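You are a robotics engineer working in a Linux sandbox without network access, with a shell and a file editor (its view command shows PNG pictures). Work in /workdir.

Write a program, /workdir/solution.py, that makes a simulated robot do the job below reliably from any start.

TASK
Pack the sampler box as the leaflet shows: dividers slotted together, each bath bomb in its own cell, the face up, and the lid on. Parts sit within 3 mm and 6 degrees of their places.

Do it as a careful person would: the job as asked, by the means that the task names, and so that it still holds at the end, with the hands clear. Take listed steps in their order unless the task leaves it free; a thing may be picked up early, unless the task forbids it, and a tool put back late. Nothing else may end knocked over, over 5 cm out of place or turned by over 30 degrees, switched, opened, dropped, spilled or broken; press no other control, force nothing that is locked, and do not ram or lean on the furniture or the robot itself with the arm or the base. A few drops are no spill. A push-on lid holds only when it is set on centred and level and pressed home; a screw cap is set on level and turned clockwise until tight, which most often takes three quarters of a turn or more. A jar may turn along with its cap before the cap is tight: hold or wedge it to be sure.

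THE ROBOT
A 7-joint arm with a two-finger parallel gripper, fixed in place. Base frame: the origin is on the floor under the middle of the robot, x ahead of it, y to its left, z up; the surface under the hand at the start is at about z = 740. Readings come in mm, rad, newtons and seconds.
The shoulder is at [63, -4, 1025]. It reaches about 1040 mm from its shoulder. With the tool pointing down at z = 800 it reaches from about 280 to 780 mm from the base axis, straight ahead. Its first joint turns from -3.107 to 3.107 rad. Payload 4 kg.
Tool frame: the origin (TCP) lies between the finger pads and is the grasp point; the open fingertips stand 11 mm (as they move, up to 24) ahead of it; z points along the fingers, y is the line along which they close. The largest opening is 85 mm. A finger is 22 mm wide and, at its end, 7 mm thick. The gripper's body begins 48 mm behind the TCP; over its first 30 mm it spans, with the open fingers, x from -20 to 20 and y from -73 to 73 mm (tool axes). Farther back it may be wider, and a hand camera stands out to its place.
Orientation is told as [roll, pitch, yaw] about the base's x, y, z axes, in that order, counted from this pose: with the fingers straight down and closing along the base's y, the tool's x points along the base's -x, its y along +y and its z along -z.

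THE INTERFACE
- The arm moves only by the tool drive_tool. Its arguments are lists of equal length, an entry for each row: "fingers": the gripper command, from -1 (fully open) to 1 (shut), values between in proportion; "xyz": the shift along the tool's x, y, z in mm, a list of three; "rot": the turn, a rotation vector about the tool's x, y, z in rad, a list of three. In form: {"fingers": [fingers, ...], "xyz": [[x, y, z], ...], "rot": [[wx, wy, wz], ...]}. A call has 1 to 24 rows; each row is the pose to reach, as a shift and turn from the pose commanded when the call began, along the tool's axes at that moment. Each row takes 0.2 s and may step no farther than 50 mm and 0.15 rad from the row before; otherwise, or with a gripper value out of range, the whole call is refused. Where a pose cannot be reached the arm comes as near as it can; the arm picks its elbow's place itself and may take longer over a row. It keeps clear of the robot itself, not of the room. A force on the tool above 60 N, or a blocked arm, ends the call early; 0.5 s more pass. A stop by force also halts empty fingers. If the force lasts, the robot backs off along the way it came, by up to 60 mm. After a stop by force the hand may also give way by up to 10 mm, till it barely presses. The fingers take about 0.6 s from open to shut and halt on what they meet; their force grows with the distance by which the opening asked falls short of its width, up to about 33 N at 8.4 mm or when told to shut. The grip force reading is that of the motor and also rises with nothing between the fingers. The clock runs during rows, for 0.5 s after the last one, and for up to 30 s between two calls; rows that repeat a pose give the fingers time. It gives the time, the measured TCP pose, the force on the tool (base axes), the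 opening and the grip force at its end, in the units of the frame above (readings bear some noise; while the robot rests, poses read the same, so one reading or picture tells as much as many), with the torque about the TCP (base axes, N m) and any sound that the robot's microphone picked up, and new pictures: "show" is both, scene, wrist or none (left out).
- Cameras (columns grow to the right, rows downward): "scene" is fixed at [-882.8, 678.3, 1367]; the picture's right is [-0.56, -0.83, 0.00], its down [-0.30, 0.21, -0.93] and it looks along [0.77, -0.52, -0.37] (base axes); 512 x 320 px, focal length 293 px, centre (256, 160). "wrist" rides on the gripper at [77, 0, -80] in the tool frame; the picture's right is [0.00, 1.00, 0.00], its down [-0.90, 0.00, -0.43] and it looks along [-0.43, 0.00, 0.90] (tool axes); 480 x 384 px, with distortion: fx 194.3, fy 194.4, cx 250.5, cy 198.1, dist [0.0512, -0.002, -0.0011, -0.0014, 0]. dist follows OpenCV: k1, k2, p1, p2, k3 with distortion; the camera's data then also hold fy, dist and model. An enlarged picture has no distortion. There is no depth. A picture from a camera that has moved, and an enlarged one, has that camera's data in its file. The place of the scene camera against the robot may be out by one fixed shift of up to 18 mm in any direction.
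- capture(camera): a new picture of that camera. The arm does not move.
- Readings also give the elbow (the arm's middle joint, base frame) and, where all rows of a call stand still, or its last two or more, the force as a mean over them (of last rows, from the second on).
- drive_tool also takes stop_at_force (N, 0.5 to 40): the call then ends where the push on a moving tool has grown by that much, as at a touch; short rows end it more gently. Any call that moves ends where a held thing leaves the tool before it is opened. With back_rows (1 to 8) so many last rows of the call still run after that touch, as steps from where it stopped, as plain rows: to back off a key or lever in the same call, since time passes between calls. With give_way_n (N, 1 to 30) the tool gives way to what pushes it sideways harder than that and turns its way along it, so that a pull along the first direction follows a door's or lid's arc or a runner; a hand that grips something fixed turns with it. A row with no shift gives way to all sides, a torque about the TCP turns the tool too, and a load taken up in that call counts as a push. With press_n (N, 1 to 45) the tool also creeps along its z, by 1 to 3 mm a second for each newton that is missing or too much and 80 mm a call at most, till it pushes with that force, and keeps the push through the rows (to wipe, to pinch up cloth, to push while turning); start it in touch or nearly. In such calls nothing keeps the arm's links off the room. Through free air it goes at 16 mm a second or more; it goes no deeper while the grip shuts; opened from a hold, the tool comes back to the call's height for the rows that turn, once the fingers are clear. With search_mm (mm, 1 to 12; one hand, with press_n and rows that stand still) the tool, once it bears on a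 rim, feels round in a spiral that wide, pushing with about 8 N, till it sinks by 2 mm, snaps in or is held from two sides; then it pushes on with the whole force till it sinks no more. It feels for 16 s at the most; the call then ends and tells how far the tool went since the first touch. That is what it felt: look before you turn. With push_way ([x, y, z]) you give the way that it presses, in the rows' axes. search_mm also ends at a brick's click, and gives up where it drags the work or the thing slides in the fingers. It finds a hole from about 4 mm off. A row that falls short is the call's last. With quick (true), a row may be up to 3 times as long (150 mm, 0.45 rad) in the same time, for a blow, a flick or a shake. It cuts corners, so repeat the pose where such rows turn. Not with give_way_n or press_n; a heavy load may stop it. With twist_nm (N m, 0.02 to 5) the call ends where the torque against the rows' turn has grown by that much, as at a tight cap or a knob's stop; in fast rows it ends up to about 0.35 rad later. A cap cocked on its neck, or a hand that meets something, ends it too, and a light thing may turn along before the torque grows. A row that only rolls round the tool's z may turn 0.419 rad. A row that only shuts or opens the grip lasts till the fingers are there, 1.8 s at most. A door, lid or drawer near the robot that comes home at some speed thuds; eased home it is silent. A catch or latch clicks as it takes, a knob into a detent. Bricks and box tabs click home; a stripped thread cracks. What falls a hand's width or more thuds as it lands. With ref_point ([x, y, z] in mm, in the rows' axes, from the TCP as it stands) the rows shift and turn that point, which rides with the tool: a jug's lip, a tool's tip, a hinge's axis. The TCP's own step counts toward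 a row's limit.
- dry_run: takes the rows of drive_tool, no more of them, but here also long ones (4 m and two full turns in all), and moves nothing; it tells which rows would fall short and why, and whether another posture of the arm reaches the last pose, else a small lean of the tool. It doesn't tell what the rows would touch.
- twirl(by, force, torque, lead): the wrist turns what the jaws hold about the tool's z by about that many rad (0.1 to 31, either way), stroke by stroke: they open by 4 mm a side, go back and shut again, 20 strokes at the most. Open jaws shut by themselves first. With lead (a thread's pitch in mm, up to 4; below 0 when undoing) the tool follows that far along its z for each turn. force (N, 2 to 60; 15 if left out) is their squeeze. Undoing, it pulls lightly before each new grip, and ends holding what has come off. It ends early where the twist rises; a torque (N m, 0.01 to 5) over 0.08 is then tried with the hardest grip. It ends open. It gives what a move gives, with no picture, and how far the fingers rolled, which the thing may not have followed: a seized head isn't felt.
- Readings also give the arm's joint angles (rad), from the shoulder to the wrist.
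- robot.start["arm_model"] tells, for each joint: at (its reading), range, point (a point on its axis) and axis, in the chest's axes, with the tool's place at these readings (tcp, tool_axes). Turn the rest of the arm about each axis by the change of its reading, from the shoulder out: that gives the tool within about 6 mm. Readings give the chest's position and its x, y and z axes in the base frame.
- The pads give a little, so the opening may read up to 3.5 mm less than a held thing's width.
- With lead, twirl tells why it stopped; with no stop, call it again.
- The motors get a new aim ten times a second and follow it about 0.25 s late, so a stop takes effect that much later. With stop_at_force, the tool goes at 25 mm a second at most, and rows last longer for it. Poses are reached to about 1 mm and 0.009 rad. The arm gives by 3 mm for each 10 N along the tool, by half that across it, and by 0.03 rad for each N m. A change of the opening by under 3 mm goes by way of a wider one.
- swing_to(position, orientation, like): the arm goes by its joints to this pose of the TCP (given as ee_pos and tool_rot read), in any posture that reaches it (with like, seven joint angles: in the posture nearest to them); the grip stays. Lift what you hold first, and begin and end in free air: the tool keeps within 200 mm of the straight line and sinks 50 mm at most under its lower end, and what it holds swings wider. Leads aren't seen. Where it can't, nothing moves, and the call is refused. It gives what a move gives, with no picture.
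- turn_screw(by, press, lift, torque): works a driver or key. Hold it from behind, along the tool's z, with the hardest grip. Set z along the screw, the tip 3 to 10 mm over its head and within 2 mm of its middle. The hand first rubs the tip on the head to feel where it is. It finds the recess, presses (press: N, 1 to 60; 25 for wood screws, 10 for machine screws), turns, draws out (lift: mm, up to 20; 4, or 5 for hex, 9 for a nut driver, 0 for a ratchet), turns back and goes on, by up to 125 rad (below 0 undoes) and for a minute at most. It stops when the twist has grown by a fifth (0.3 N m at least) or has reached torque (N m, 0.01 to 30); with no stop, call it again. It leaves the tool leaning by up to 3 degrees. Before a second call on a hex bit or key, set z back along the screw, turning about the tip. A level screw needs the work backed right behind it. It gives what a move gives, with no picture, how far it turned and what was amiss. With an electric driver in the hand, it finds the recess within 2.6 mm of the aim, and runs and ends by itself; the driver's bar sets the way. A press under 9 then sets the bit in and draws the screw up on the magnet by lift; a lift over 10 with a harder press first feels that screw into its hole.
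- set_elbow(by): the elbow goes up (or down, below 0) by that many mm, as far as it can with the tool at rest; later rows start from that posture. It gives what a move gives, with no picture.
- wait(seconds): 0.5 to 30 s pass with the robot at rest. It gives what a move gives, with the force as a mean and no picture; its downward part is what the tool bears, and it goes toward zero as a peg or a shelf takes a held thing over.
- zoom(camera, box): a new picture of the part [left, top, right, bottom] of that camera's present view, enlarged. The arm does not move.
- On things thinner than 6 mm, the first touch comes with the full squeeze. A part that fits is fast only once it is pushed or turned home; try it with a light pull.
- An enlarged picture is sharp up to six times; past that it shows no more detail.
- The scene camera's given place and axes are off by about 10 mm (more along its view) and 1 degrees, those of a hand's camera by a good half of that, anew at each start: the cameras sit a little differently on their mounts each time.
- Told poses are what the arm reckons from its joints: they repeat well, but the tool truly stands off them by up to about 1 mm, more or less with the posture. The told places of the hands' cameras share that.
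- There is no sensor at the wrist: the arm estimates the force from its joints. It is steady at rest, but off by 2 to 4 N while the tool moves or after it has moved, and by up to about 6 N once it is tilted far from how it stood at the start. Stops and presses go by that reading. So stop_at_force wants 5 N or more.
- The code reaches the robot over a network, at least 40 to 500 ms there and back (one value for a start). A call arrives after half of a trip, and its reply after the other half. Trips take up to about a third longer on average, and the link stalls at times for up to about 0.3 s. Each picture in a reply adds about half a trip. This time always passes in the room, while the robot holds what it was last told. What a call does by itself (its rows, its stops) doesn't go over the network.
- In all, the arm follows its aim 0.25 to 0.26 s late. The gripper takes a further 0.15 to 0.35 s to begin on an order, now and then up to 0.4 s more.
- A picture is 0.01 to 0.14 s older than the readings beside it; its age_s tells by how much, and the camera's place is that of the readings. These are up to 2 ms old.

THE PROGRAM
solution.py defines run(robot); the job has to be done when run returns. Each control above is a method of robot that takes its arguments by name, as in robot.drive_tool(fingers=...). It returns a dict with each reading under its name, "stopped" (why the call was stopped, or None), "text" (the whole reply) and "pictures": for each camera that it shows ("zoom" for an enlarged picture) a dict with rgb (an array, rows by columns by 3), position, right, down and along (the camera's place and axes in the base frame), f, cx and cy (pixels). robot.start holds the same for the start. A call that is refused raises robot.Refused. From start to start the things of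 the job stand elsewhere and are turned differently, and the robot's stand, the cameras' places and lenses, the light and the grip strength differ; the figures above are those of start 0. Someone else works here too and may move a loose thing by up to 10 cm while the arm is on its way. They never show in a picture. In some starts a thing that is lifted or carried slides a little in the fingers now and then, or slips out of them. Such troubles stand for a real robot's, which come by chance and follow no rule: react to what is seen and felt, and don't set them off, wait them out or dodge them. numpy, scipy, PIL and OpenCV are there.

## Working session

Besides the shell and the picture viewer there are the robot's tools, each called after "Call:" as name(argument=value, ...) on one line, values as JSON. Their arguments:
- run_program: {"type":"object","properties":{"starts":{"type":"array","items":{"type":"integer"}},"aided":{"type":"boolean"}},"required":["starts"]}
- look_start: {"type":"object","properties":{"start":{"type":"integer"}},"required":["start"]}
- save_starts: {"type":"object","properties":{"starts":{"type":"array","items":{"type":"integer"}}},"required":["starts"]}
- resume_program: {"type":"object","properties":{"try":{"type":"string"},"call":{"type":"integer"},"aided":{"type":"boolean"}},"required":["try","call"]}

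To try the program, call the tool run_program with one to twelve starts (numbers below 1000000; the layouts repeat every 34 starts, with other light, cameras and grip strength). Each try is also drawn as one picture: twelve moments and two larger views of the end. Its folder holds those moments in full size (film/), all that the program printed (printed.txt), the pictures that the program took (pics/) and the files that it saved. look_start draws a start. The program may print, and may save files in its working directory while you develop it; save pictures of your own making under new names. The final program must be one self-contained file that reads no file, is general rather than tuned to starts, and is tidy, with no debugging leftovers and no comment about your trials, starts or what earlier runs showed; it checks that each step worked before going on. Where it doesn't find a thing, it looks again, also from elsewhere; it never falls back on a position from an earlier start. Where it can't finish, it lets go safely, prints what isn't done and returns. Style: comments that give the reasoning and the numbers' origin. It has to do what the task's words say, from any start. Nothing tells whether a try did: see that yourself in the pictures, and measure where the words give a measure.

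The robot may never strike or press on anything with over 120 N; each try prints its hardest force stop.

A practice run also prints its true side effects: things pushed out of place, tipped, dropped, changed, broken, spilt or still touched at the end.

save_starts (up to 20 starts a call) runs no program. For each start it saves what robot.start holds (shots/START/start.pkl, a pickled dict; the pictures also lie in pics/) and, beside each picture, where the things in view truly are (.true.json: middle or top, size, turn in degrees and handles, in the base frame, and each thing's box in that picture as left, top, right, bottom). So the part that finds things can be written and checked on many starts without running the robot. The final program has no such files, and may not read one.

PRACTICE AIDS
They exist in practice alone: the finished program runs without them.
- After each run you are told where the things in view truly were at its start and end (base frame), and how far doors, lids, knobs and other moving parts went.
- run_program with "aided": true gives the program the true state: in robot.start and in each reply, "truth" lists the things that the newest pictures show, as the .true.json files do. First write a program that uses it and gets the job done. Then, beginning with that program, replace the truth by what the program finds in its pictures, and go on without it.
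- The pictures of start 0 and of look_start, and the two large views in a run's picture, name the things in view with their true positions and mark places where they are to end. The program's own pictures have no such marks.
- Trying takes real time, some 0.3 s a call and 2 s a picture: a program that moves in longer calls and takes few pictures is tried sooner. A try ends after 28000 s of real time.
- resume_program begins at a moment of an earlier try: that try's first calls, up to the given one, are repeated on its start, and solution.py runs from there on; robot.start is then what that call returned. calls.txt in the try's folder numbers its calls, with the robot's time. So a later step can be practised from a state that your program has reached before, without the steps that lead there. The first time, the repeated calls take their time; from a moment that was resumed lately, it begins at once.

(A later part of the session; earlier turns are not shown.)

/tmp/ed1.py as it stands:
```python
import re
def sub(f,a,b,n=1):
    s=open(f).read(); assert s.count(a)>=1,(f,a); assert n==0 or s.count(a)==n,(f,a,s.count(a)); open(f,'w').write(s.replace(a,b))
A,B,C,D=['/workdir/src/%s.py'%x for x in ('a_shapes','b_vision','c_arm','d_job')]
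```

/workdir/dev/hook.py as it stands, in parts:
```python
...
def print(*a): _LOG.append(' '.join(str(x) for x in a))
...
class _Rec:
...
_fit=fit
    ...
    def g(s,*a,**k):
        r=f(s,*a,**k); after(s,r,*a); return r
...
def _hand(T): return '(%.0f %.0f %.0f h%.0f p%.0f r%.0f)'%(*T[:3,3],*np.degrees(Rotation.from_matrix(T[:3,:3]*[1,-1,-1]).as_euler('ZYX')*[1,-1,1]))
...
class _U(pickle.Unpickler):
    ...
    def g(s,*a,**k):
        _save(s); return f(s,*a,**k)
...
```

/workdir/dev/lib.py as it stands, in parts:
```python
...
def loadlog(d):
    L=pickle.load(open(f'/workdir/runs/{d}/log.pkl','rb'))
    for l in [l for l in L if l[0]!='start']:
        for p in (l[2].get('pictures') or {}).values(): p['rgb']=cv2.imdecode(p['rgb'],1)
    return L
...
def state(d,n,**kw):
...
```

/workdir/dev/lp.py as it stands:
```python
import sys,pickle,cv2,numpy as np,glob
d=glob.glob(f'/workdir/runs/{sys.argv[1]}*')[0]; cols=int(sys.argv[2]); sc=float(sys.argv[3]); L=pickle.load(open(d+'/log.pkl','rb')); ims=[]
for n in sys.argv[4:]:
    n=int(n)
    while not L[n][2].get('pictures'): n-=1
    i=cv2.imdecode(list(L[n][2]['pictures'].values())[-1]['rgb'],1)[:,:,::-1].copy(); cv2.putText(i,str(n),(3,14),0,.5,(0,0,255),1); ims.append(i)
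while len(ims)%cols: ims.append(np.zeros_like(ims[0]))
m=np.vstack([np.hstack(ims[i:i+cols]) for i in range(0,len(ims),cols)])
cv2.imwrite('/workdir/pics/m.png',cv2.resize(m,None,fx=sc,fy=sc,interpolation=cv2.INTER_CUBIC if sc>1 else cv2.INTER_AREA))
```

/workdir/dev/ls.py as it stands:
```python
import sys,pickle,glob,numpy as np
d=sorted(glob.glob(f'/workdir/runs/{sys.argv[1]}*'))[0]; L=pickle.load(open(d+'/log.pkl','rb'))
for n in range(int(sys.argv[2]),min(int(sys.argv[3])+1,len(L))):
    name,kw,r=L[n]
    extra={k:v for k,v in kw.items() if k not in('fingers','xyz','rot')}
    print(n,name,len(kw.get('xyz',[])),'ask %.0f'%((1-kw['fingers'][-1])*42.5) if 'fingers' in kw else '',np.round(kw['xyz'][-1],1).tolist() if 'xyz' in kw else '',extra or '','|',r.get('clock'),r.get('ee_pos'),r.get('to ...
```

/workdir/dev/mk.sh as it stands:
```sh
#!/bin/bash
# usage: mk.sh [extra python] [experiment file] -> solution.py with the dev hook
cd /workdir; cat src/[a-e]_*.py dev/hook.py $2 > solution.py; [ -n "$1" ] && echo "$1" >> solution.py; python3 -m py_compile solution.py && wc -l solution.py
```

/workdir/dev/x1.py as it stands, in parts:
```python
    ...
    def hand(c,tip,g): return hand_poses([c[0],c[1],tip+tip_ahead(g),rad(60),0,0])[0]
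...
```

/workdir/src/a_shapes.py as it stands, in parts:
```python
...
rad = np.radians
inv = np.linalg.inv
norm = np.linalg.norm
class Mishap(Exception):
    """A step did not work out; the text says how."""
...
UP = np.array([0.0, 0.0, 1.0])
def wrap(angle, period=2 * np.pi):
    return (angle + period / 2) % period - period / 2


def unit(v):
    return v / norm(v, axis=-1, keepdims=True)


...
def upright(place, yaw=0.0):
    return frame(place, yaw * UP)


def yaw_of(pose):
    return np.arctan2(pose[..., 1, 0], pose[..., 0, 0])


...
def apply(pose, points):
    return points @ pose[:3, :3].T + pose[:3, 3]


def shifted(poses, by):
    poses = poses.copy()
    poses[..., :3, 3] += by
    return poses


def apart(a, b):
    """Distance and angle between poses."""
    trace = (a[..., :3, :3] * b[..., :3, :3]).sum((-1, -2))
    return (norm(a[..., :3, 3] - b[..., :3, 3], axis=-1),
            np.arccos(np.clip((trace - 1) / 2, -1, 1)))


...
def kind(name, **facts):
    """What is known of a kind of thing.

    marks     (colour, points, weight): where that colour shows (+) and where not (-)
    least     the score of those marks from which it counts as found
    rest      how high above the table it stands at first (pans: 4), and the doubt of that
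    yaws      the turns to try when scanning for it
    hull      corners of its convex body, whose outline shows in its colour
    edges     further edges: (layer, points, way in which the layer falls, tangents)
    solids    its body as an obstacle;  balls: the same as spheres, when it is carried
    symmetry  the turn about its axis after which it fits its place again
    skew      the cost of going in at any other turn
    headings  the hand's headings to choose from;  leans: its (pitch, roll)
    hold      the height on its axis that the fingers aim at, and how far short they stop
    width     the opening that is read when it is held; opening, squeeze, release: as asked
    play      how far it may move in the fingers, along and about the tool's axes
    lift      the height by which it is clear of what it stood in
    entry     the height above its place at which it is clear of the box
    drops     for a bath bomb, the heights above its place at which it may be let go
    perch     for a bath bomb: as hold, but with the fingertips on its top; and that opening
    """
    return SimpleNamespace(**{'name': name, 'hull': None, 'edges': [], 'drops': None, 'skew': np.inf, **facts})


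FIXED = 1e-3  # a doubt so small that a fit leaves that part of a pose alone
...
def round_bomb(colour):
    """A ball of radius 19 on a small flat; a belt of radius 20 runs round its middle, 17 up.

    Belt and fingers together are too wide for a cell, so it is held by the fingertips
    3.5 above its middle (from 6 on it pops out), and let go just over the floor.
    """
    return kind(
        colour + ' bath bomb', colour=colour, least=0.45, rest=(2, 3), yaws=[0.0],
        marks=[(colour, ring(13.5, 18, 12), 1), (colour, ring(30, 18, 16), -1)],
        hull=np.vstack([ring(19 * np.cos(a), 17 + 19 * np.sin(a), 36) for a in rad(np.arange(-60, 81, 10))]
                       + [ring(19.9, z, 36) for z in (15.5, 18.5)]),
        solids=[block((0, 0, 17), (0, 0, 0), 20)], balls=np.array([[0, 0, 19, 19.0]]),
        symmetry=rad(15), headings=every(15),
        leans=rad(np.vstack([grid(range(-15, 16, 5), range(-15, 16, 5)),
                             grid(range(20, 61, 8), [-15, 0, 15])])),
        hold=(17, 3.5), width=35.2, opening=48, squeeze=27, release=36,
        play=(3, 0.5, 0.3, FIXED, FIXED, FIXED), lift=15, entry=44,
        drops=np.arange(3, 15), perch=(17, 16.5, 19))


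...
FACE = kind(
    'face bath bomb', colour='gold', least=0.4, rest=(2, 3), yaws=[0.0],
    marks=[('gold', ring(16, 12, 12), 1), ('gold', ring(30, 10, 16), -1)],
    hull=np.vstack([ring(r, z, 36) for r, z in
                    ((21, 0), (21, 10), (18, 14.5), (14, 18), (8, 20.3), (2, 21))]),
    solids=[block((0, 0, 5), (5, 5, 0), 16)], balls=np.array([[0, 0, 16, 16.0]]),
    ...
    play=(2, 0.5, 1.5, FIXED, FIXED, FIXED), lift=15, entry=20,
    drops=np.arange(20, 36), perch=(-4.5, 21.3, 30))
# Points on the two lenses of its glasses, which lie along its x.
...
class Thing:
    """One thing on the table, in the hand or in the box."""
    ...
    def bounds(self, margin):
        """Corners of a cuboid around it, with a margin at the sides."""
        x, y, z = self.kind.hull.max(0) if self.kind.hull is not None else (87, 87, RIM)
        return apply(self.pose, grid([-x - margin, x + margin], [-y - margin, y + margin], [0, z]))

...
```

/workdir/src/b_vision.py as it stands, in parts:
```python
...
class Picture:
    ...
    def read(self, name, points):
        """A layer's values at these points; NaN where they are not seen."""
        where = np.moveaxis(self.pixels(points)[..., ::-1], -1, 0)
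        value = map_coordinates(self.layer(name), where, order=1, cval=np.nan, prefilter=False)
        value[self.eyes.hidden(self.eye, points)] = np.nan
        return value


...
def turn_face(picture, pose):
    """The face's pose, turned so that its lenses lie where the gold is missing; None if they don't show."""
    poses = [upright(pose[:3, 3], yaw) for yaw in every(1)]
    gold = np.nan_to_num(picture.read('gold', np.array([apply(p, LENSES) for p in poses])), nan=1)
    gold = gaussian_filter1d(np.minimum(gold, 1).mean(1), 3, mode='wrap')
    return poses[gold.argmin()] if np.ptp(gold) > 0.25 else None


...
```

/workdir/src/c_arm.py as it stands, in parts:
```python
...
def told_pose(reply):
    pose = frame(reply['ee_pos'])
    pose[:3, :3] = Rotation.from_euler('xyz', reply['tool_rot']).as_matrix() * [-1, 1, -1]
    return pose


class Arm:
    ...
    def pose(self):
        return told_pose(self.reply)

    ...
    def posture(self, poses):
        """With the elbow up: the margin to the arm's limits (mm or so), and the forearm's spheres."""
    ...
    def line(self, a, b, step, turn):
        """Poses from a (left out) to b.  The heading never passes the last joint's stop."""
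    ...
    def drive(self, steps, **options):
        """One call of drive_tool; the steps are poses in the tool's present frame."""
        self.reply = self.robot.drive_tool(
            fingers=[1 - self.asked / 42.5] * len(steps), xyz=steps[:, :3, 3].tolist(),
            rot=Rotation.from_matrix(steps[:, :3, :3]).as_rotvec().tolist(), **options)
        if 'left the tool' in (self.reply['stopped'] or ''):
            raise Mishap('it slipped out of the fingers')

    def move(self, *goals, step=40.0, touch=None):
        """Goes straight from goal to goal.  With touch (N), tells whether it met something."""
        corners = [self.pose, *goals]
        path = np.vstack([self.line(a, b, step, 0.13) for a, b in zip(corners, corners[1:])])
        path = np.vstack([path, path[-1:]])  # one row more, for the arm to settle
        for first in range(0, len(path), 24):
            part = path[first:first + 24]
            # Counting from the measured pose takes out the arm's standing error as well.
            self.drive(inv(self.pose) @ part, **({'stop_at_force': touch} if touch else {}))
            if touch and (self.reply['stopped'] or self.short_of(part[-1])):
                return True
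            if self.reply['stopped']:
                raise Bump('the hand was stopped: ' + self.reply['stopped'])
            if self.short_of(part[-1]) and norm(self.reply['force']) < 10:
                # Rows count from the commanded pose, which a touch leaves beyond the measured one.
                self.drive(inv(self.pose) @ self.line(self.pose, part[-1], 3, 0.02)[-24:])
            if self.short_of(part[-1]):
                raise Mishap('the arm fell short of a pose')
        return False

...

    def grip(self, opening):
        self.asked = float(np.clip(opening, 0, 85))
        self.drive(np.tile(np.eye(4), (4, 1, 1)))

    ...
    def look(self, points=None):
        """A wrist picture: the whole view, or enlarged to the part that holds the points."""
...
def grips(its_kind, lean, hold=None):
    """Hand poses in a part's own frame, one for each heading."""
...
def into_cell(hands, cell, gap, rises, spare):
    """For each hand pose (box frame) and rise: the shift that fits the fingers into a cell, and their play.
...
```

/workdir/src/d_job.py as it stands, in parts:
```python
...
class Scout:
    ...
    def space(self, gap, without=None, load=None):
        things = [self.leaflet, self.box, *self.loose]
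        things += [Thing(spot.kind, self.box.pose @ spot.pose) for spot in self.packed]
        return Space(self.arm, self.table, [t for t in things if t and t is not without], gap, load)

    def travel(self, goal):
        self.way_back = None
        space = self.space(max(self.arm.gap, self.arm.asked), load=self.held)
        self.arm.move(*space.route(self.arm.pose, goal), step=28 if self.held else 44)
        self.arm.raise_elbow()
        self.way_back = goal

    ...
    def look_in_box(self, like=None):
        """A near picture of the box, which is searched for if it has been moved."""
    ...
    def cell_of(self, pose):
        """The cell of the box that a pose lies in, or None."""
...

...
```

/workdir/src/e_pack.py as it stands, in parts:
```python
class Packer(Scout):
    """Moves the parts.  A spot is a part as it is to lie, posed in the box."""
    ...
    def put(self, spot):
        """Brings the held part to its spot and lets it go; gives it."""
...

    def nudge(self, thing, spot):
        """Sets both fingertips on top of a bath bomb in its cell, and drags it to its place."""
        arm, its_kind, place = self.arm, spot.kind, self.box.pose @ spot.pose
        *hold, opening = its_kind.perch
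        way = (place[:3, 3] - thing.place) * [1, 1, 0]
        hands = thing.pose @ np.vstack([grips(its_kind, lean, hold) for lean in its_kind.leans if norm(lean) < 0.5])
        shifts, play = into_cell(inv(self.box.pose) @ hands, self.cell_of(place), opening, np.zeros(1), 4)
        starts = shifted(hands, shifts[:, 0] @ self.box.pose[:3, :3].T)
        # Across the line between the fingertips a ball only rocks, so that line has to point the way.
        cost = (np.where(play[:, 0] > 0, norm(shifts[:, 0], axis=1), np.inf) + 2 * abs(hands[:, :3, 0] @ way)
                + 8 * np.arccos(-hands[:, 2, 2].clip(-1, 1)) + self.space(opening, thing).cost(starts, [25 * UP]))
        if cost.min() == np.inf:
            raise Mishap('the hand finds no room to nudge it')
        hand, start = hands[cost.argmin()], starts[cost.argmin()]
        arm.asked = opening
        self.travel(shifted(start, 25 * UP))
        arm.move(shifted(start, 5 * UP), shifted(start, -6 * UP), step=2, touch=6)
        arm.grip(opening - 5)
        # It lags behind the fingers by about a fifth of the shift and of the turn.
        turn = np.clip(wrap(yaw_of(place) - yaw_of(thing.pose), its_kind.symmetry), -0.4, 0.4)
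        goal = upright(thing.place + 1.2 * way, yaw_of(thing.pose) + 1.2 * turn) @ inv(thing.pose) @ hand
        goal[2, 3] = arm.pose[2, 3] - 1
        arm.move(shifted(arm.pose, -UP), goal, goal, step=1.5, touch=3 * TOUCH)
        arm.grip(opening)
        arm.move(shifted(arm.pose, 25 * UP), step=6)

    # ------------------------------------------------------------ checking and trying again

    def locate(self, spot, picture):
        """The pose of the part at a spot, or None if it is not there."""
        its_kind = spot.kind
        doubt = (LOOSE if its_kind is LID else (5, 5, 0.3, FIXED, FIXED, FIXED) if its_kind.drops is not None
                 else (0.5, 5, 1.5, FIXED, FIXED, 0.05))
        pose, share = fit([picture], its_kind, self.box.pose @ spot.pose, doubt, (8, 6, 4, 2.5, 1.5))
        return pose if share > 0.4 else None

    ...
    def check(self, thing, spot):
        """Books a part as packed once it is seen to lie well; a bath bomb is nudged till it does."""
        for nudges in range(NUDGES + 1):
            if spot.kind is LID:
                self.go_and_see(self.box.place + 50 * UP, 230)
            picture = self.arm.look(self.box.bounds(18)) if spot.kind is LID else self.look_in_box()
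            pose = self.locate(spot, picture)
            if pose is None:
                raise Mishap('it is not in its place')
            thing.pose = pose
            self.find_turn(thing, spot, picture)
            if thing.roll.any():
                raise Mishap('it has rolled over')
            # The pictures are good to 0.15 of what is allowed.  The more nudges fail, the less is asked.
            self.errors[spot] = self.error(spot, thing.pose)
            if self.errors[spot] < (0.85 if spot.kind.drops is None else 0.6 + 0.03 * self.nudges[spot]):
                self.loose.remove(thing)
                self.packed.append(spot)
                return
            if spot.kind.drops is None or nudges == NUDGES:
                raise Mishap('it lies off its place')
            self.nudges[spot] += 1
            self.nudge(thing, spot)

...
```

```bash
cd /workdir; python3 dev/lp.py 030_start0 3 1.1 184 187 190; python3 dev/ls.py 030_start0 179 193 | cut -c1-220
```

```text
179 drive_tool 10 ask 27 [92.8, -115.8, -52.7]  | 356.8 [432.2, 257.5, 850.8] [0.003, 0.002, 3.091] F [0.8, -0.3, -0.3] T [0.09, 0.19, 0.01] gap 34.9 22.8 
180 capture 0   {'camera': 'wrist'} | None None None F None T None gap None None 
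181 drive_tool 3 ask 27 [2.6, 0.8, 15.8]  | 358.3 [435.0, 256.4, 834.9] [-0.002, -0.005, 3.084] F [-0.2, 0.3, 0.0] T [-0.12, -0.01, 0.15] gap 34.9 22.9 
182 drive_tool 18 ask 27 [-1.5, 0.0, 43.9] {'stop_at_force': 8} | 362.6 [433.7, 256.4, 790.8] [0.003, 0.002, 3.084] F [0.3, 0.0, 0.1] T [-0.05, 0.04, 0.23] gap 34.9 22.8 
183 capture 0   {'camera': 'wrist'} | None None None F None T None gap None None 
184 zoom 0   {'camera': 'wrist', 'box': [173, 178, 337, 310]} | None None None F None T None gap None None 
185 drive_tool 4 ask 39 [0.0, 0.0, 0.0]  | 365.1 [433.7, 256.5, 790.9] [0.003, 0.002, 3.084] F [0.2, 0.8, -0.8] T [-0.07, 0.06, 0.14] gap 39.6 0.2 
186 capture 0   {'camera': 'wrist'} | None None None F None T None gap None None 
187 zoom 0   {'camera': 'wrist', 'box': [173, 178, 337, 310]} | None None None F None T None gap None None 
188 drive_tool 4 ask 36 [0.0, 0.0, 0.0]  | 367.0 [433.9, 256.5, 791.2] [0.003, 0.004, 3.084] F [-0.1, -0.1, -0.2] T [0.01, -0.02, 0.11] gap 35.6 0.1 
189 capture 0   {'camera': 'wrist'} | None None None F None T None gap None None 
190 zoom 0   {'camera': 'wrist', 'box': [173, 178, 337, 310]} | None None None F None T None gap None None 
191 drive_tool 6 ask 36 [0.1, 0.1, -35.0]  | 369.3 [433.6, 256.5, 826.7] [0.003, 0.004, 3.084] F [-0.4, 0.1, -0.4] T [-0.08, -0.01, 0.02] gap 35.6 0.1 
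192 capture 0   {'camera': 'wrist'} | None None None F None T None gap None None 
193 zoom 0   {'camera': 'wrist', 'box': [173, 178, 337, 310]} | None None None F None T None gap None None 
```

View /workdir/pics/m.png

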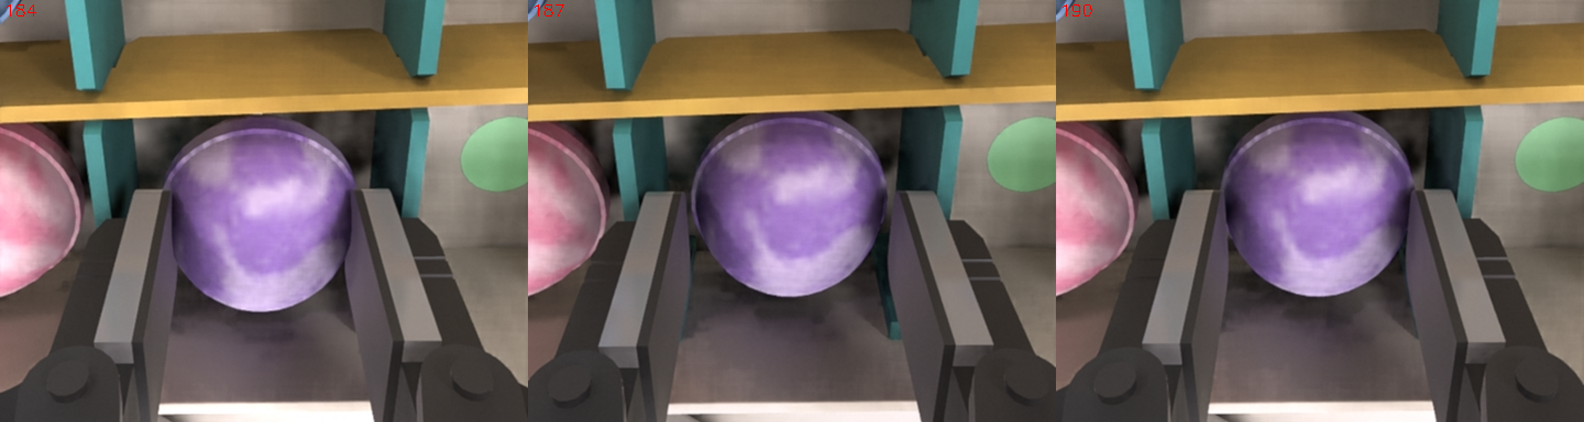

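```bash
cd /workdir && python3 - <<'E'
exec(open('/workdir/dev/lib.py').read())
L=loadlog('029_start4'); p=state('029_start4',206)
print(L[247][2]['text'][:600])
for n in (123,125,210,218,227,229,236,238,240,241,246,247):
    r=L[n][2]
    if 'joint angles' in r: print(n,r['joint angles'],'margin %.1f'%p.arm.posture(told_pose(r)[None])[0][0])
E
cat runs/022_start1/printed.txt runs/023_start1/printed.txt runs/024_start1/printed.txt 2>/dev/null | cut -c1-150 | head -70
```

```text
clock: 506.1
ee_pos: [641.7, 459.0, 804.5]
tool_rot: [-0.094, 0.099, -2.911]
force: [-0.7, -0.5, 1.3]
mean force: [-0.77, -2.65, 4.07]
torque: [-0.03, -0.33, -0.21]
finger_gap: 14.4
grip_force: 0.0
joint angles: [0.637, 1.208, -0.038, 0.567, -0.012, 1.237, -0.41]
elbow: [379.0, 230.0, 1174.0]
joints allow a turn about the tool's z of: [2.793, -3.665]
chest position: [-0.2, 0.1, 1024.9]
chest axes: [[1.0, 0.0, 0.0001], [0.0, 1.0, 0.0], [-0.0001, 0.0, 1.0]]
stopped in row 4: the held thing left the tool; the commanded pose is now the measured one
123 [0.627, 1.004, 0.061, 1.031, -0.059, 1.107, -0.599] margin 86.1
125 [0.625, 0.998, 0.061, 1.04, -0.059, 1.098, -0.597] margin 87.8
210 [0.628, 1.208, -0.049, 0.586, 0.003, 1.223, -0.403] margin 24.2
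218 [0.632, 1.218, -0.049, 0.559, -0.003, 1.251, -0.403] margin 21.1
227 [0.665, 1.208, 0.03, 0.574, -0.038, 1.243, -0.672] margin 22.5
229 [0.66, 1.185, 0.024, 0.628, -0.04, 1.203, -0.665] margin 27.8
236 [0.63, 1.216, -0.04, 0.564, -0.009, 1.248, -0.405] margin 21.7
238 [0.627, 1.213, -0.044, 0.569, -0.012, 1.244, -0.401] margin 22.7
240 [0.627, 1.201, -0.042, 0.536, -0.01, 1.302, -0.401] margin 19.1
241 [0.63, 1.196, -0.042, 0.527, -0.012, 1.307, -0.403] margin 18.0
246 [0.637, 1.216, -0.035, 0.564, -0.01, 1.243, -0.412] margin 21.5
247 [0.637, 1.208, -0.038, 0.567, -0.012, 1.237, -0.41] margin 21.7
Traceback (most recent call last):
  File "solution.py", line 1546, in run
    (EXPERIMENT or Packer.finish)(p
calls 118 pictures 0 clock 0 cpu 0
at goal [124] box (552.1 207.6 740.2|113.3 t0.0) 1.00 bomb [-0.9  1.6  0.1] 0.58 [477.0, 236.0, 766.0] 1 hand 
opened [127] box (552.8 207.9 740.2|113.4 t0.0) 1.00 bomb [1.6 1.6 0.4] 1.00 [475.0, 237.0, 762.0] 0 hand (56 
closed [130] box (552.8 207.9 740.2|113.4 t0.0) 1.00 bomb [1.6 1.7 0.3] 0.94 [475.0, 237.0, 762.0] 0 hand (56 
up 8 [133] box (552.9 208.0 740.2|113.4 t0.0) 1.00 bomb [1.6 1.8 0.4] 0.95 [475.0, 237.0, 762.0] 0 hand (55 56
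up 35 [136] box (552.7 208.1 740.1|113.5 t0.0) 1.00 bomb [1.6 1.6 0.5] 0.98 [475.0, 237.0, 762.0] 0 hand (56 5
calls 136 pictures 11 clock 261.5 cpu 0
start [130] box (551.1 208.4 740.2|113.2 t0.0) bomb [2.9 2.5 0.8] 0.79 [474.0, 238.0, 762.0] 0
   touch dz -1.5 [ 1.  -0.4] [-1.6, -1.4, 0.8] 16.0 want [-2.9 -2.5  0. ]
   after [-2.2 -2.2 -0.2] [-3.0, -0.5, 0.4] 16.4
((0, 0), 16, 1, None) [136] box (551.2 208.6 740.2|113.2 t0.0) bomb [1.5 0.8 0.7] 0.79 [476.0, 238.0, 762.0] 0
   touch dz -1.4 [0.4 0.2] [-1.9, -1.1, 1.0] 16.0 want [ 1.5 -3.8  0. ]
   after [ 1.4 -3.8  0.6] [-1.2, -1.8, 2.4] 16.4
((3, -3), 16, 0, None) [143] box (551.4 208.2 740.2|113.1 t0.0) bomb [ 0.9 -2.   1. ] 0.79 [478.0, 239.0, 762.0] 0
   touch dz -1.5 [0.2 0.2] [1.5, -0.5, 2.9] 16.0 want [-0.9  2.   0. ]
   after [-1.3  1.2 -0.2] [0.9, 1.1, 5.2] 16.4
((0, 0), 16, 2, None) [149] box (551.6 208.5 740.2|113.2 t0.0) bomb [0.2 0.5 0.7] 0.71 [476.0, 238.0, 762.0] 0
   touch dz -1.0 [ 0.1 -0.1] [-0.5, -0.3, 1.0] 21.8 want [-0.2  3.5  0. ]
   after [-0.3  3.4 -0.5] [0.5, 1.3, 2.8] 22.2
((0, 4), 22, 1, None) [157] box (550.9 208.4 740.2|113.3 t0.0) bomb [1.3 2.7 0.9] 0.90 [474.0, 237.0, 762.0] 0
   touch dz -2.2 [0.  0.7] [-0.1, -0.9, 3.5] 22.2 want [-1.3 -2.7  0. ]
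   after [-0.3 -1.9 -0.2] [-4.0, -1.2, 6.0] 22.2
((0, 0), 22, 1, None) [163] box (551.3 208.2 740.2|113.3 t0.0) bomb [0.9 1.2 0.7] 0.86 [476.0, 237.0, 762.0] 0
   touch dz -2.0 [0.2 0.3] [-2.2, -0.7, 5.0] 16.4 want [-4.9 -1.2  0. ]
   after [-4.5 -1.1  0.1] [-1.9, -0.3, 3.0] 16.4
((-4, 0), 16, 0, 4) [169] box (551.4 208.3 740.2|113.3 t0.0) bomb [-3.3  0.1  0.1] 0.90 [478.0, 234.0, 762.0] 0
   touch dz -2.1 [ 0.7 -0.4] [-0.6, -1.7, 2.9] 16.0 want [ 3.3 -0.1  0. ]
   after [ 2.6 -0.3  0.1] [0.2, -2.8, 3.4] 16.4
((0, 0), 16, 0, 4) [176] box (551.3 208.2 740.2|113.3 t0.0) bomb [-1.7 -0.4  1. ] 0.90 [478.0, 236.0, 762.0] 0
   touch dz -1.4 [ 0.  -0.1] [1.7, -1.2, 2.7] 12.1 want [6.7 5.4 0. ]
   after [6.8 4.5 0. ] [-1.0, 1.1, 2.2] 12.1
((5, 5), 12, 1, None) [182] box (551.2 208.5 740.2|113.3 t0.0) bomb [5.9 4.5 0.4] 0.71 [471.0, 240.0, 762.0] 0
   touch dz -0.4 [0.7 0.7] [-0.7, 0.2, 0.6] 12.1 want [-5.9 -4.5  0. ]
   after [-5.4 -4.4  0.4] [-0.6, -1.4, 2.8] 12.5
((0, 0), 12, 1, None) [188] box (551.4 208.4 740.2|113.3 t0.0) bomb [5.7 4.2 0.5] 0.71 [472.0, 240.0, 762.0] 0
calls 188 pictures 10 clock 379.4 cpu 3
```

```bash
cd /workdir && cat > dev/x8.py <<'E'

def _meas(p,spot):
    pic=p.look_in_box(); pl=p.box.pose@spot.pose
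    near=p.arm.look(Thing(spot.kind,pl).bounds(12))
    q0=_fit([pic],spot.kind,pl,(5,5,.3,FIXED,FIXED,FIXED),(8,6,4,2.5,1.5))[0]
    q,sq=_fit([near],spot.kind,pl,(5,5,.3,FIXED,FIXED,FIXED),(8,6,4,2.5,1.5))
    if spot.kind is FACE: q=turn_face(near,q)
    return q,(inv(pl)@q)[:2,3],(inv(pl)@q0)[:2,3],sq
def _drag(p,spot,q,to,gap,deep,over):
    arm=p.arm; pl=p.box.pose@spot.pose; target=apply(pl,np.r_[to,0.]); way=(target-q[:3,3])*[1,1,0]
    hold=(17,np.sqrt(361-gap*gap/4))
    hands=q@np.vstack([grips(spot.kind,l,hold) for l in spot.kind.leans if norm(l)<.3])
    shifts,play=into_cell(inv(p.box.pose)@hands,p.cell_of(pl),gap,np.zeros(1),4)
    starts=shifted(hands,shifts[:,0]@p.box.pose[:3,:3].T)
    cost=(np.where(play[:,0]>0,2*norm(shifts[:,0],axis=1),np.inf)+2*abs(hands[:,:3,0]@way)+8*np.arccos(-hands[:,2,2].clip(-1,1))+p.space(gap).cost(starts,[25*UP]))
    i=cost.argmin(); hand,start=hands[i],starts[i]
    arm.asked=gap; p.travel(shifted(start,25*UP))
    arm.move(shifted(start,5*UP),shifted(start,-6*UP),step=2,touch=6)
    at=arm.pose; y=hand[:3,1]*[1,1,0]*np.sign(hand[:3,1]@way)
    goal=shifted(hand,way+over*unit(way)); goal[2,3]=at[2,3]-deep
    arm.drive(inv(at)@np.array([shifted(at,-deep*UP)]*2+list(arm.line(shifted(at,-deep*UP),goal,1.5,.1))+[goal]*2))
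    n=0
    while abs((goal-arm.pose)[:3,3]@y)>.5 and n<2:
        n+=1; g=goal.copy(); g[2,3]=arm.pose[2,3]; arm.drive(inv(arm.pose)@np.array([g]*3))
    r='lean %s shift %.1f dz %.1f start %.1f want %.1f hand %.1f n%d F%s'%(_hand(hand).split(' ',4)[4][:-1],norm(shifts[i,0]),at[2,3]-start[2,3],(at-hand)[:3,3]@y,way@y,(arm.pose-hand)[:3,3]@y,n,np.round(arm.reply['force']).astype(int))
    arm.drive(inv(arm.pose)@np.array([shifted(arm.pose,k*UP) for k in (4,10,25,25)]))
    return r,y
def EXPERIMENT(p):
    spot=SPOT; p.loose=[t for t in p.loose if p.cell_of(t.pose) is None]
    if spot in p.packed: p.packed.remove(spot)
    rg=np.random.default_rng(1); q,o,o0,sq=_meas(p,spot)
    for k in range(N):
        gap,deep=VAR[k%len(VAR)]; a=rg.uniform(0,6.28)
        to=np.zeros(2) if norm(o)>2.5 else 3.5*np.array([np.cos(a),np.sin(a)])
        r,y=_drag(p,spot,q,to,gap,deep,1.0); b=p.box.pose
        q2,o2,o0,sq=_meas(p,spot); yb=(b[:3,:3].T@y)[:2]
        print('g%d d%.1f'%(gap,deep),r,'BALL %.1f x %.1f'%((o2-o)@yb,(o2-o)@[-yb[1],yb[0]]),'->',o2.round(1),(o0-o2).round(1)); q,o=q2,o2
E
dev/mk.sh "RESUME=('029_start4',198); SPOT=STEPS[2][1]; N=36; VAR=[(g,d) for d in (.5,2,3.5) for g in (16,22,28)]" dev/x8.py
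```

```text
1753 solution.py
```

Call:
resume_program(try="029_start4", call=198, aided=false)

```text
start 4: the program ran to its end; ended at 966 s after 286 calls; force stops 0; side effects: none; picture: runs/031_start4/film.png
truly, at the start (base frame, mm): sampler box middle [665.0, 374.0, 763.0], turned -121.0 degrees; card divider middle [698.0, 29.0, 758.0], turned -42.0 degrees; card divider middle [720.0, 53.0, 758.0], turned -42.0 degrees; card divider middle [742.0, 78.0, 758.0], turned -42.0 degrees; card divider middle [764.0, 102.0, 758.0], turned -42.0 degrees; mini bath bomb middle [578.0, 163.0, 758.0], turned 129.0 degrees; mini bath bomb middle [376.0, 310.0, 758.0], turned -86.0 degrees; mini bath bomb middle [518.0, 724.0, 758.0], turned -154.0 degrees; mini bath bomb middle [184.0, 548.0, 758.0], turned 26.0 degrees; mini face bath bomb middle [487.0, 571.0, 755.0], turned -161.0 degrees; mini bath bomb middle [431.0, 531.0, 762.0], turned 120.0 degrees; mini bath bomb middle [411.0, 405.0, 762.0], turned 107.0 degrees; mini bath bomb middle [460.0, 324.0, 758.0], turned -141.0 degrees; mini bath bomb middle [500.0, 256.0, 758.0], turned -44.0 degrees; sampler lid middle [847.0, 194.0, 765.0], turned -42.0 degrees; bath bomb pan middle [402.0, 523.0, 745.0], turned -45.0 degrees
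truly, at the end (base frame, mm): sampler box middle [647.0, 376.0, 763.0], turned -118.0 degrees; card divider middle [622.0, 390.0, 758.0], turned 62.0 degrees; card divider middle [673.0, 364.0, 758.0], turned 62.0 degrees; card divider middle [661.0, 401.0, 758.0], turned -28.0 degrees; card divider middle [634.0, 352.0, 758.0], turned -27.0 degrees; mini bath bomb middle [578.0, 163.0, 758.0], turned 129.0 degrees; mini bath bomb middle [376.0, 310.0, 758.0], turned -86.0 degrees; mini bath bomb middle [518.0, 724.0, 758.0], turned -154.0 degrees; mini bath bomb middle [184.0, 548.0, 758.0], turned 26.0 degrees; mini face bath bomb middle [487.0, 571.0, 755.0], turned -161.0 degrees; mini bath bomb middle [431.0, 531.0, 762.0], turned 120.0 degrees; mini bath bomb middle [411.0, 405.0, 762.0], turned 107.0 degrees; mini bath bomb middle [597.0, 405.0, 762.0], turned 154.0 degrees; mini bath bomb middle [570.0, 355.0, 762.0], turned -52.0 degrees; sampler lid middle [847.0, 195.0, 765.0], turned -42.0 degrees; bath bomb pan middle [402.0, 523.0, 745.0], turned -45.0 degrees
 13.3 x 1.2 -> [ 1.1 -4.9] [0.  0.1]
  box moved [-2.2  1.2] 0.5
g28 d3.5 lean p-5 r-5 shift 0.1 dz -2.9 start -0.6 want 5.0 hand 6.8 n2 F[ 1 -2  7] BALL 8.0 x -1.2 -> [0.2 3.1] [-0.1  0.2]
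g16 d0.5 lean p-0 r-0 shift 0.0 dz -0.7 start 0.9 want 3.1 hand 4.0 n1 F[-3  1  5] BALL 2.8 x -0.7 -> [-0.5  0.3] [-0.1  0.2]
g22 d0.5 lean p-0 r0 shift 0.0 dz -0.3 start -0.6 want 3.2 hand 4.1 n1 F[0 0 2] BALL 4.5 x -0.4 -> [-0.2  4.8] [-0.1 -0.2]
  box moved [-0.5  3.4] -0.1
g28 d0.5 lean p0 r10 shift 2.0 dz -0.8 start 1.2 want 4.7 hand 6.1 n0 F[-1  2  2] BALL 7.5 x 0.1 -> [-0.1 -2.8] [0.1 0.1]
g16 d2.0 lean p-0 r0 shift 0.0 dz -0.7 start -0.9 want 2.8 hand 4.3 n1 F[ 1 -2  7] BALL 7.2 x 2.0 -> [-2.1  4.4] [0.1 0.4]
g22 d2.0 lean p5 r5 shift 0.0 dz -1.1 start 0.5 want 4.8 hand 5.6 n1 F[-1  0  3] BALL 4.8 x 0.1 -> [0.4 0.3] [0.  0.5]
g28 d2.0 lean p-0 r-0 shift 0.0 dz -2.3 start -0.2 want 3.1 hand 4.2 n0 F[-2 -1  3] BALL 4.8 x 0.3 -> [ 5.1 -0.6] [-0.1  0.5]
g16 d3.5 lean p0 r-0 shift 0.0 dz 0.1 start -0.6 want 5.1 hand 6.2 n1 F[1 0 4] BALL 5.7 x -1.3 -> [-0.6  0.6] [-0.2  0.2]
g22 d3.5 lean p-0 r0 shift 0.0 dz -0.4 start 0.5 want 4.1 hand 5.8 n2 F[-1  2  4] BALL 5.4 x -1.1 -> [-1.7 -4.8] [-0.1  0. ]
  box moved [2.1 8.2] 0.6
g28 d3.5 lean p5 r-5 shift 0.0 dz -0.2 start -2.1 want 5.1 hand 6.9 n2 F[ 0 -2  4] BALL 0.4 x -0.5 -> [-1.  -4.5] [-0.1  0.4]
g16 d0.5 lean p0 r0 shift 0.0 dz -0.4 start -0.2 want 4.7 hand 5.8 n1 F[ 0 -1  3] BALL 5.5 x 1.2 -> [-0.7  1.1] [0.1 0.7]
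g22 d0.5 lean p-0 r0 shift 0.0 dz -1.0 start 0.2 want 3.2 hand 3.7 n0 F[-2 -1  2] BALL 3.5 x 0.1 -> [2.2 2.9] [0.  0.4]
g28 d0.5 lean p-0 r5 shift 0.0 dz -2.3 start 0.4 want 3.6 hand 4.5 n1 F[0 1 5] BALL 6.3 x -0.5 -> [-2.7 -1.2] [-0.2  0.7]
g16 d2.0 lean p-0 r0 shift 0.0 dz 0.6 start -0.2 want 2.9 hand 4.3 n0 F[-1  0  3] BALL 4.9 x 0.8 -> [1.1 2. ] [-0.2  0.4]
g22 d2.0 lean p-0 r0 shift 0.0 dz 0.1 start 0.4 want 1.5 hand 2.6 n0 F[-2  0  3] BALL 2.2 x -1.6 -> [3.7 1. ] [0.1 0.5]
g28 d2.0 lean p-0 r5 shift 0.0 dz -2.4 start -0.9 want 3.8 hand 4.3 n1 F[0 4 6] BALL 7.2 x -1.3 -> [-3.7  0.4] [-0.4  0.2]
g16 d3.5 lean p-0 r-0 shift 0.0 dz 0.2 start 0.6 want 3.7 hand 4.9 n0 F[-3 -2  5] BALL 3.9 x -0.6 -> [ 0.2 -0.2] [-0.1  0.1]
g22 d3.5 lean p-0 r-0 shift 0.0 dz -0.8 start 0.2 want 3.5 hand 4.7 n1 F[0 2 2] BALL 6.0 x -0.6 -> [-5.3 -2.7] [-0.5 -0.3]
g28 d3.5 lean p-5 r-5 shift 0.0 dz -1.4 start -0.2 want 5.9 hand 6.5 n0 F[-1 -1  3] BALL 7.5 x 0.2 -> [1.  1.3] [-0.1  0.4]
calls 484 pictures 274 clock 965.2 cpu 19
```

```bash
cd /workdir && cat > dev/nst.py <<'E'
import re,sys,numpy as np,collections
D=collections.defaultdict(list)
for d in sys.argv[1:]:
    for l in open(f'/workdir/runs/{d}/log.txt'):
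        m=re.match(r'(g\d+) (d\S+) .*want (\S+) hand (\S+) .*BALL (\S+) x (\S+)',l)
        if m:
            w,h,b,x=map(float,m.group(3,4,5,6)); D[m[1]].append((b-h,b-w,x)); D[m[2]].append((b-h,b-w,x))
for k,v in sorted(D.items()):
    v=np.array(v); print(k,len(v),'ball-hand med %.1f sd %.1f | ball-want med %.1f | x sd %.1f'%(np.median(v[:,0]),v[:,0].std(),np.median(v[:,1]),v[:,2].std()),np.sort(v[:,0]).round(1).tolist())
E
python3 dev/nst.py 031_start4; grep "^g\|box moved" runs/031_start4/log.txt | head -24 | cut -c1-130
```

```text
d0.5 12 ball-hand med -0.2 sd 1.8 | ball-want med 0.6 | x sd 1.2 [-1.2, -1.2, -1.1, -0.9, -0.5, -0.3, -0.2, 0.4, 0.8, 1.4, 1.8, 5.5]
d2.0 12 ball-hand med 0.1 sd 4.2 | ball-want med 1.2 | x sd 2.0 [-10.1, -8.8, -1.4, -0.8, -0.4, -0.4, 0.6, 0.6, 1.5, 2.9, 2.9, 3.7]
d3.5 12 ball-hand med 0.1 sd 3.6 | ball-want med 1.5 | x sd 1.0 [-9.8, -6.5, -1.3, -1.0, -0.5, -0.4, 0.6, 1.0, 1.2, 1.3, 1.4, 3.7]
g16 12 ball-hand med -0.8 sd 3.9 | ball-want med 0.7 | x sd 1.1 [-10.1, -9.8, -1.3, -1.2, -1.2, -1.0, -0.5, -0.3, 0.6, 0.8, 1.5, 2.9]
g22 12 ball-hand med -0.4 sd 2.8 | ball-want med 0.6 | x sd 0.8 [-8.8, -1.1, -0.9, -0.8, -0.4, -0.4, -0.4, -0.2, 0.4, 0.6, 1.3, 3.7]
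g28 12 ball-hand med 1.3 sd 2.8 | ball-want med 2.8 | x sd 2.3 [-6.5, -1.4, -0.5, 0.6, 1.0, 1.2, 1.4, 1.4, 1.8, 2.9, 3.7, 5.5]
g16 d0.5 lean p-0 r-0 shift 0.0 dz 0.1 start -1.4 want 3.1 hand 4.4 n1 F[1 1 7] BALL 5.2 x -0.8 -> [-5.6  0.8] [-0.1  0.4]
g22 d0.5 lean p-0 r0 shift 0.0 dz -0.5 start 0.1 want 5.7 hand 7.0 n0 F[-2  0  1] BALL 6.1 x 1.0 -> [0.5 0.2] [0.  0.6]
  box moved [ 0.5 -2.1] 0.5
g28 d0.5 lean p-0 r5 shift 0.0 dz -2.2 start -0.8 want 3.0 hand 3.8 n1 F[ 1 -1  3] BALL 9.3 x 3.7 -> [ 1.9 10.1] [-0.1  0.7]
g16 d2.0 lean p-0 r15 shift 0.0 dz -0.1 start 1.0 want 9.9 hand 11.0 n1 F[-2  2  5] BALL 0.9 x 0.2 -> [1.8 9.2] [-0.   0.5]
g22 d2.0 lean p-0 r15 shift 1.8 dz -0.1 start 1.5 want 9.0 hand 9.7 n1 F[-2  3  4] BALL 0.9 x -0.4 -> [1.2 8.4] [-0.1  0.4]
  box moved [-1.9 -1.9] 0.7
g28 d2.0 lean p-5 r15 shift 0.5 dz -1.9 start 0.2 want 6.4 hand 7.2 n1 F[-3  1  6] BALL 5.8 x 4.8 -> [0.2 0.7] [-0.3  0.6]
g16 d3.5 lean p0 r0 shift 0.0 dz -0.7 start 0.8 want 4.0 hand 6.0 n2 F[-3  2  9] BALL 4.7 x -1.9 -> [-0.4 -4.3] [ 0.6 -0.1]
  box moved [-0.5  3.2] 0.3
g22 d3.5 lean p-0 r0 shift 0.0 dz -0.4 start -1.3 want 4.3 hand 5.7 n1 F[ 2 -2  8] BALL 6.3 x -1.0 -> [0.6 2.1] [-0.   0.1]
g28 d3.5 lean p-0 r0 shift 0.0 dz -2.7 start 0.5 want 5.0 hand 6.5 n1 F[-1  2  7] BALL 7.9 x -2.9 -> [-7.  -1.5] [-0.2  0.9]
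g16 d0.5 lean p-0 r0 shift 0.0 dz 0.3 start 0.6 want 7.1 hand 8.0 n0 F[ 0 -2  1] BALL 6.8 x -0.4 -> [-0.3 -0.1] [-0.2  0.7]
g22 d0.5 lean p0 r0 shift 0.0 dz -0.4 start 0.7 want 3.4 hand 3.9 n0 F[-2  0  2] BALL 2.8 x 0.3 -> [ 0.  -2.9] [ 0.1 -0.1]
  box moved [-0.4  2.4] 0.1
g28 d0.5 lean p-0 r0 shift 0.0 dz -2.1 start -1.1 want 2.9 hand 3.5 n0 F[ 0 -1  3] BALL 3.0 x 0.0 -> [-0.   0.1] [-0.1 -0.2]
g16 d2.0 lean p0 r0 shift 0.0 dz -0.8 start -0.8 want 3.4 hand 4.5 n1 F[ 1 -1  3] BALL 6.0 x 0.4 -> [-3.3  5.1] [0.  0.6]
g22 d2.0 lean p10 r5 shift 0.0 dz -1.2 start 0.2 want 6.1 hand 7.0 n0 F[-2  1  3] BALL 6.6 x 0.8 -> [ 0.8 -0.1] [-0.1  0.4]
  box moved [-2.8 -2.6] 0.5
g28 d2.0 lean p5 r0 shift 0.0 dz -3.1 start -0.3 want 3.9 hand 4.8 n1 F[ 3 -2  6] BALL 8.5 x -4.0 -> [-0.   9.3] [-0.1  0.4]
g16 d3.5 lean p0 r10 shift 0.0 dz 0.1 start 1.5 want 9.1 hand 10.3 n1 F[0 2 5] BALL 0.5 x -0.5 -> [-0.5  8.8] [0.  0.3]
  box moved [-1.6  2.6] 0.2
g22 d3.5 lean p5 r15 shift 0.3 dz -1.1 start 0.9 want 8.5 hand 9.6 n2 F[-2  3  3] BALL 13.3 x 1.2 -> [ 1.1 -4.9] [0.  0.1]
  box moved [-2.2  1.2] 0.5
```

```bash
cd /workdir && cat > /tmp/e.py <<'E'
exec(open('/tmp/ed1.py').read())
Ee='/workdir/src/e_pack.py'
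sub(A,"    perch     for a bath bomb: as hold, but with the fingertips on its top; and that opening\n","    dome      for a bath bomb, the sphere that its top is part of: height of the middle, radius\n")
sub(A,"perch=(17, 16.5, 19))","dome=(17, 19))"); sub(A,"perch=(-4.5, 21.3, 30))","dome=(-4.5, 26))")
sub(C,'''            rot=Rotation.from_matrix(steps[:, :3, :3]).as_rotvec().tolist(), **options)
        if 'left the tool' in (self.reply['stopped'] or ''):
            raise Mishap('it slipped out of the fingers')
''','''            rot=Rotation.from_matrix(steps[:, :3, :3]).as_rotvec().tolist(), **options)
''')
sub(C,'''            if touch and (self.reply''','''            if 'left the tool' in (self.reply['stopped'] or ''):
                raise Mishap('it slipped out of the fingers')
            if touch and (self.reply''')
sub(C,'''    def grip(self, opening):
''','''    def drag(self, goal):
        """A short move in touch with something.  The joints' friction swallows up to 2 mm: that is asked for anew."""
        for _ in range(3):
            path = self.line(self.pose, goal, 1.5, 0.05)
            self.drive(inv(self.pose) @ np.vstack([path, path[-1:], path[-1:]]))
            goal = shifted(goal, (self.pose[2, 3] - goal[2, 3]) * UP)  # without pressing ever harder
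            distance, angle = apart(self.pose, goal)
            if self.reply['stopped'] or distance < 0.7 and angle < 0.015:
                break

    def grip(self, opening):
''')
s=open(Ee).read(); i=s.index('    def nudge('); j=s.index('    # ------------------------------------------------------------ checking')
s=s[:i]+'''    def plan_nudge(self, thing, way):
        """The opening, and the hand's pose on top of a bath bomb, for dragging it that way in its cell."""
        its_kind, cell, options = thing.kind, self.cell_of(thing.pose), []
        height, radius = its_kind.dome
        for opening in radius * np.array([0.8, 0.95, 1.1, 1.3, 1.5]):
            hold = height, np.sqrt(radius ** 2 - opening ** 2 / 4)
            hands = thing.pose @ np.vstack([grips(its_kind, lean, hold) for lean in its_kind.leans if norm(lean) < 0.5])
            # The rear fingertip pushes best about 32 degrees down from the top.
            angle = np.arcsin(opening / 2 / radius) + hands[:, :3, 2] @ unit(way)
            # Across the line between the fingertips a ball only rocks, so that line has to point the way.
            cost = (8 * abs(angle - rad(32)) + 2 * abs(hands[:, :3, 0] @ way) * (its_kind is not FACE)
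                    + 8 * np.arccos(-hands[:, 2, 2].clip(-1, 1)))
            for ends in (shifted(hands, way), hands):
                shifts, play = into_cell(inv(self.box.pose) @ ends, cell, opening, np.zeros(1), 3)
                cost += np.where(play[:, 0] > 0, 2 * norm(shifts[:, 0], axis=1), np.inf)
            starts = shifted(hands, shifts[:, 0] @ self.box.pose[:3, :3].T)
            cost += self.space(opening, thing).cost(starts, [25 * UP])
            options.append((cost.min(), opening, hands[cost.argmin()], starts[cost.argmin()]))
        cost, opening, hand, start = min(options, key=lambda option: option[0])
        if cost == np.inf:
            raise Mishap('the hand finds no room to nudge it')
        return opening, hand, start

    def nudge(self, thing, spot):
        """Sets both fingertips on top of a bath bomb in its cell, and drags it toward its place."""
        arm, place = self.arm, self.box.pose @ spot.pose
        way = (place[:3, 3] - thing.place) * [1, 1, 0]
        way = unit(way) * min(norm(way) + 0.4, 6)  # it lags a little; far off, the hand leans and has less room
        turn = np.clip(wrap(yaw_of(place) - yaw_of(thing.pose), spot.kind.symmetry), -0.4, 0.4)
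        arm.asked, hand, start = self.plan_nudge(thing, way)
        self.travel(shifted(start, 25 * UP))
        arm.move(shifted(start, 5 * UP), shifted(start, -6 * UP), step=2, touch=6)
        goal = upright(thing.place + way, yaw_of(thing.pose) + TURN * turn) @ inv(thing.pose) @ hand
        goal[2, 3] = arm.pose[2, 3] - DEEP
        if PINCH: arm.grip(arm.asked - PINCH)
        arm.drive(inv(arm.pose) @ np.array([shifted(arm.pose, -DEEP * UP)] * 2))
        goal[2, 3] = arm.pose[2, 3]
        arm.drag(goal)
        arm.drive(inv(arm.pose) @ np.array([shifted(arm.pose, rise * UP) for rise in (4, 10, 25, 25)]))

'''+s[j:]
s=s.replace('''            pose = self.locate(spot, picture)
            if pose is None:
                raise Mishap('it is not in its place')''','''            if spot.kind.drops is not None:
                picture = self.arm.look(Thing(spot.kind, self.box.pose @ spot.pose).bounds(12))
            pose = self.locate(spot, picture)
            if pose is None:
                raise Mishap('it is not in its place')''')
open(Ee,'w').write(s)
E
python3 /tmp/e.py
cat > dev/x9.py <<'E'

def _meas(p,spot):
    pic=p.look_in_box(); pl=p.box.pose@spot.pose
    near=p.arm.look(Thing(spot.kind,pl).bounds(12))
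    q0=_fit([pic],spot.kind,pl,(5,5,.3,FIXED,FIXED,FIXED),(8,6,4,2.5,1.5))[0]
    q,sq=_fit([near],spot.kind,pl,(5,5,.3,FIXED,FIXED,FIXED),(8,6,4,2.5,1.5))
    if spot.kind is FACE: q=turn_face(near,q)
    o=inv(pl)@q
    return q,np.r_[o[:2,3],np.degrees(wrap(yaw_of(o),np.pi))],(inv(pl)@q0)[:2,3],sq
def EXPERIMENT(p):
    global DEEP,PINCH,TURN
    spot=SPOT
    if p.held: p.put(spot)
    p.loose=[t for t in p.loose if p.cell_of(t.pose) is None]
    if spot in p.packed: p.packed.remove(spot)
    rg=np.random.default_rng(1); q,o,o0,sq=_meas(p,spot); pn=Packer.plan_nudge; info=[]
    def plan(s,t,w):
        r=pn(s,t,w); info.append('gap %.0f %s sh %.1f'%(r[0],_hand(inv(s.box.pose)@r[1]).split(' ',3)[3][:-1],apart(r[1],r[2])[0])); return r
    Packer.plan_nudge=plan
    for k in range(N):
        DEEP,PINCH,TURN=VAR[k%len(VAR)]; a=rg.uniform(0,6.28)
        to=np.zeros(3) if norm(o[:2])>2 or abs(o[2])>4 else np.r_[AMP*np.cos(a),AMP*np.sin(a),rg.choice([-8,8])*(spot.kind is FACE)]
        b=p.box.pose
        try: p.nudge(Thing(spot.kind,q),Thing(spot.kind,spot.pose@upright((*to[:2],0),rad(to[2]))))
        except Mishap as e: print(e); p.arm.move(p.way_back)
        q2,o2,o0,sq=_meas(p,spot)
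        print('d%.1f p%d t%.1f'%(DEEP,PINCH,TURN),info[-1],'want',(to-o).round(1),'miss',(o2-to).round(1),'at',o2[:2].round(1),'%.2f'%sq); q,o=q2,o2
E
sed -i "s/^_wrap(Packer,'nudge',.*/_wrap(Packer,'nudge',lambda s,r,*a:EXPERIMENT or print('  [%d] nudged'%_R.n,_hand(inv(s.box.pose)@s.arm.pose),'gap',s.arm.gap))/" dev/hook.py
dev/mk.sh "RESUME=('029_start0',284); SPOT=STEPS[3][1]; N=30; AMP=2.5; VAR=[(1,0,1),(3,0,1),(5,0,1),(1,5,1),(3,5,1)]" dev/x9.py
```

```text
1769 solution.py
```

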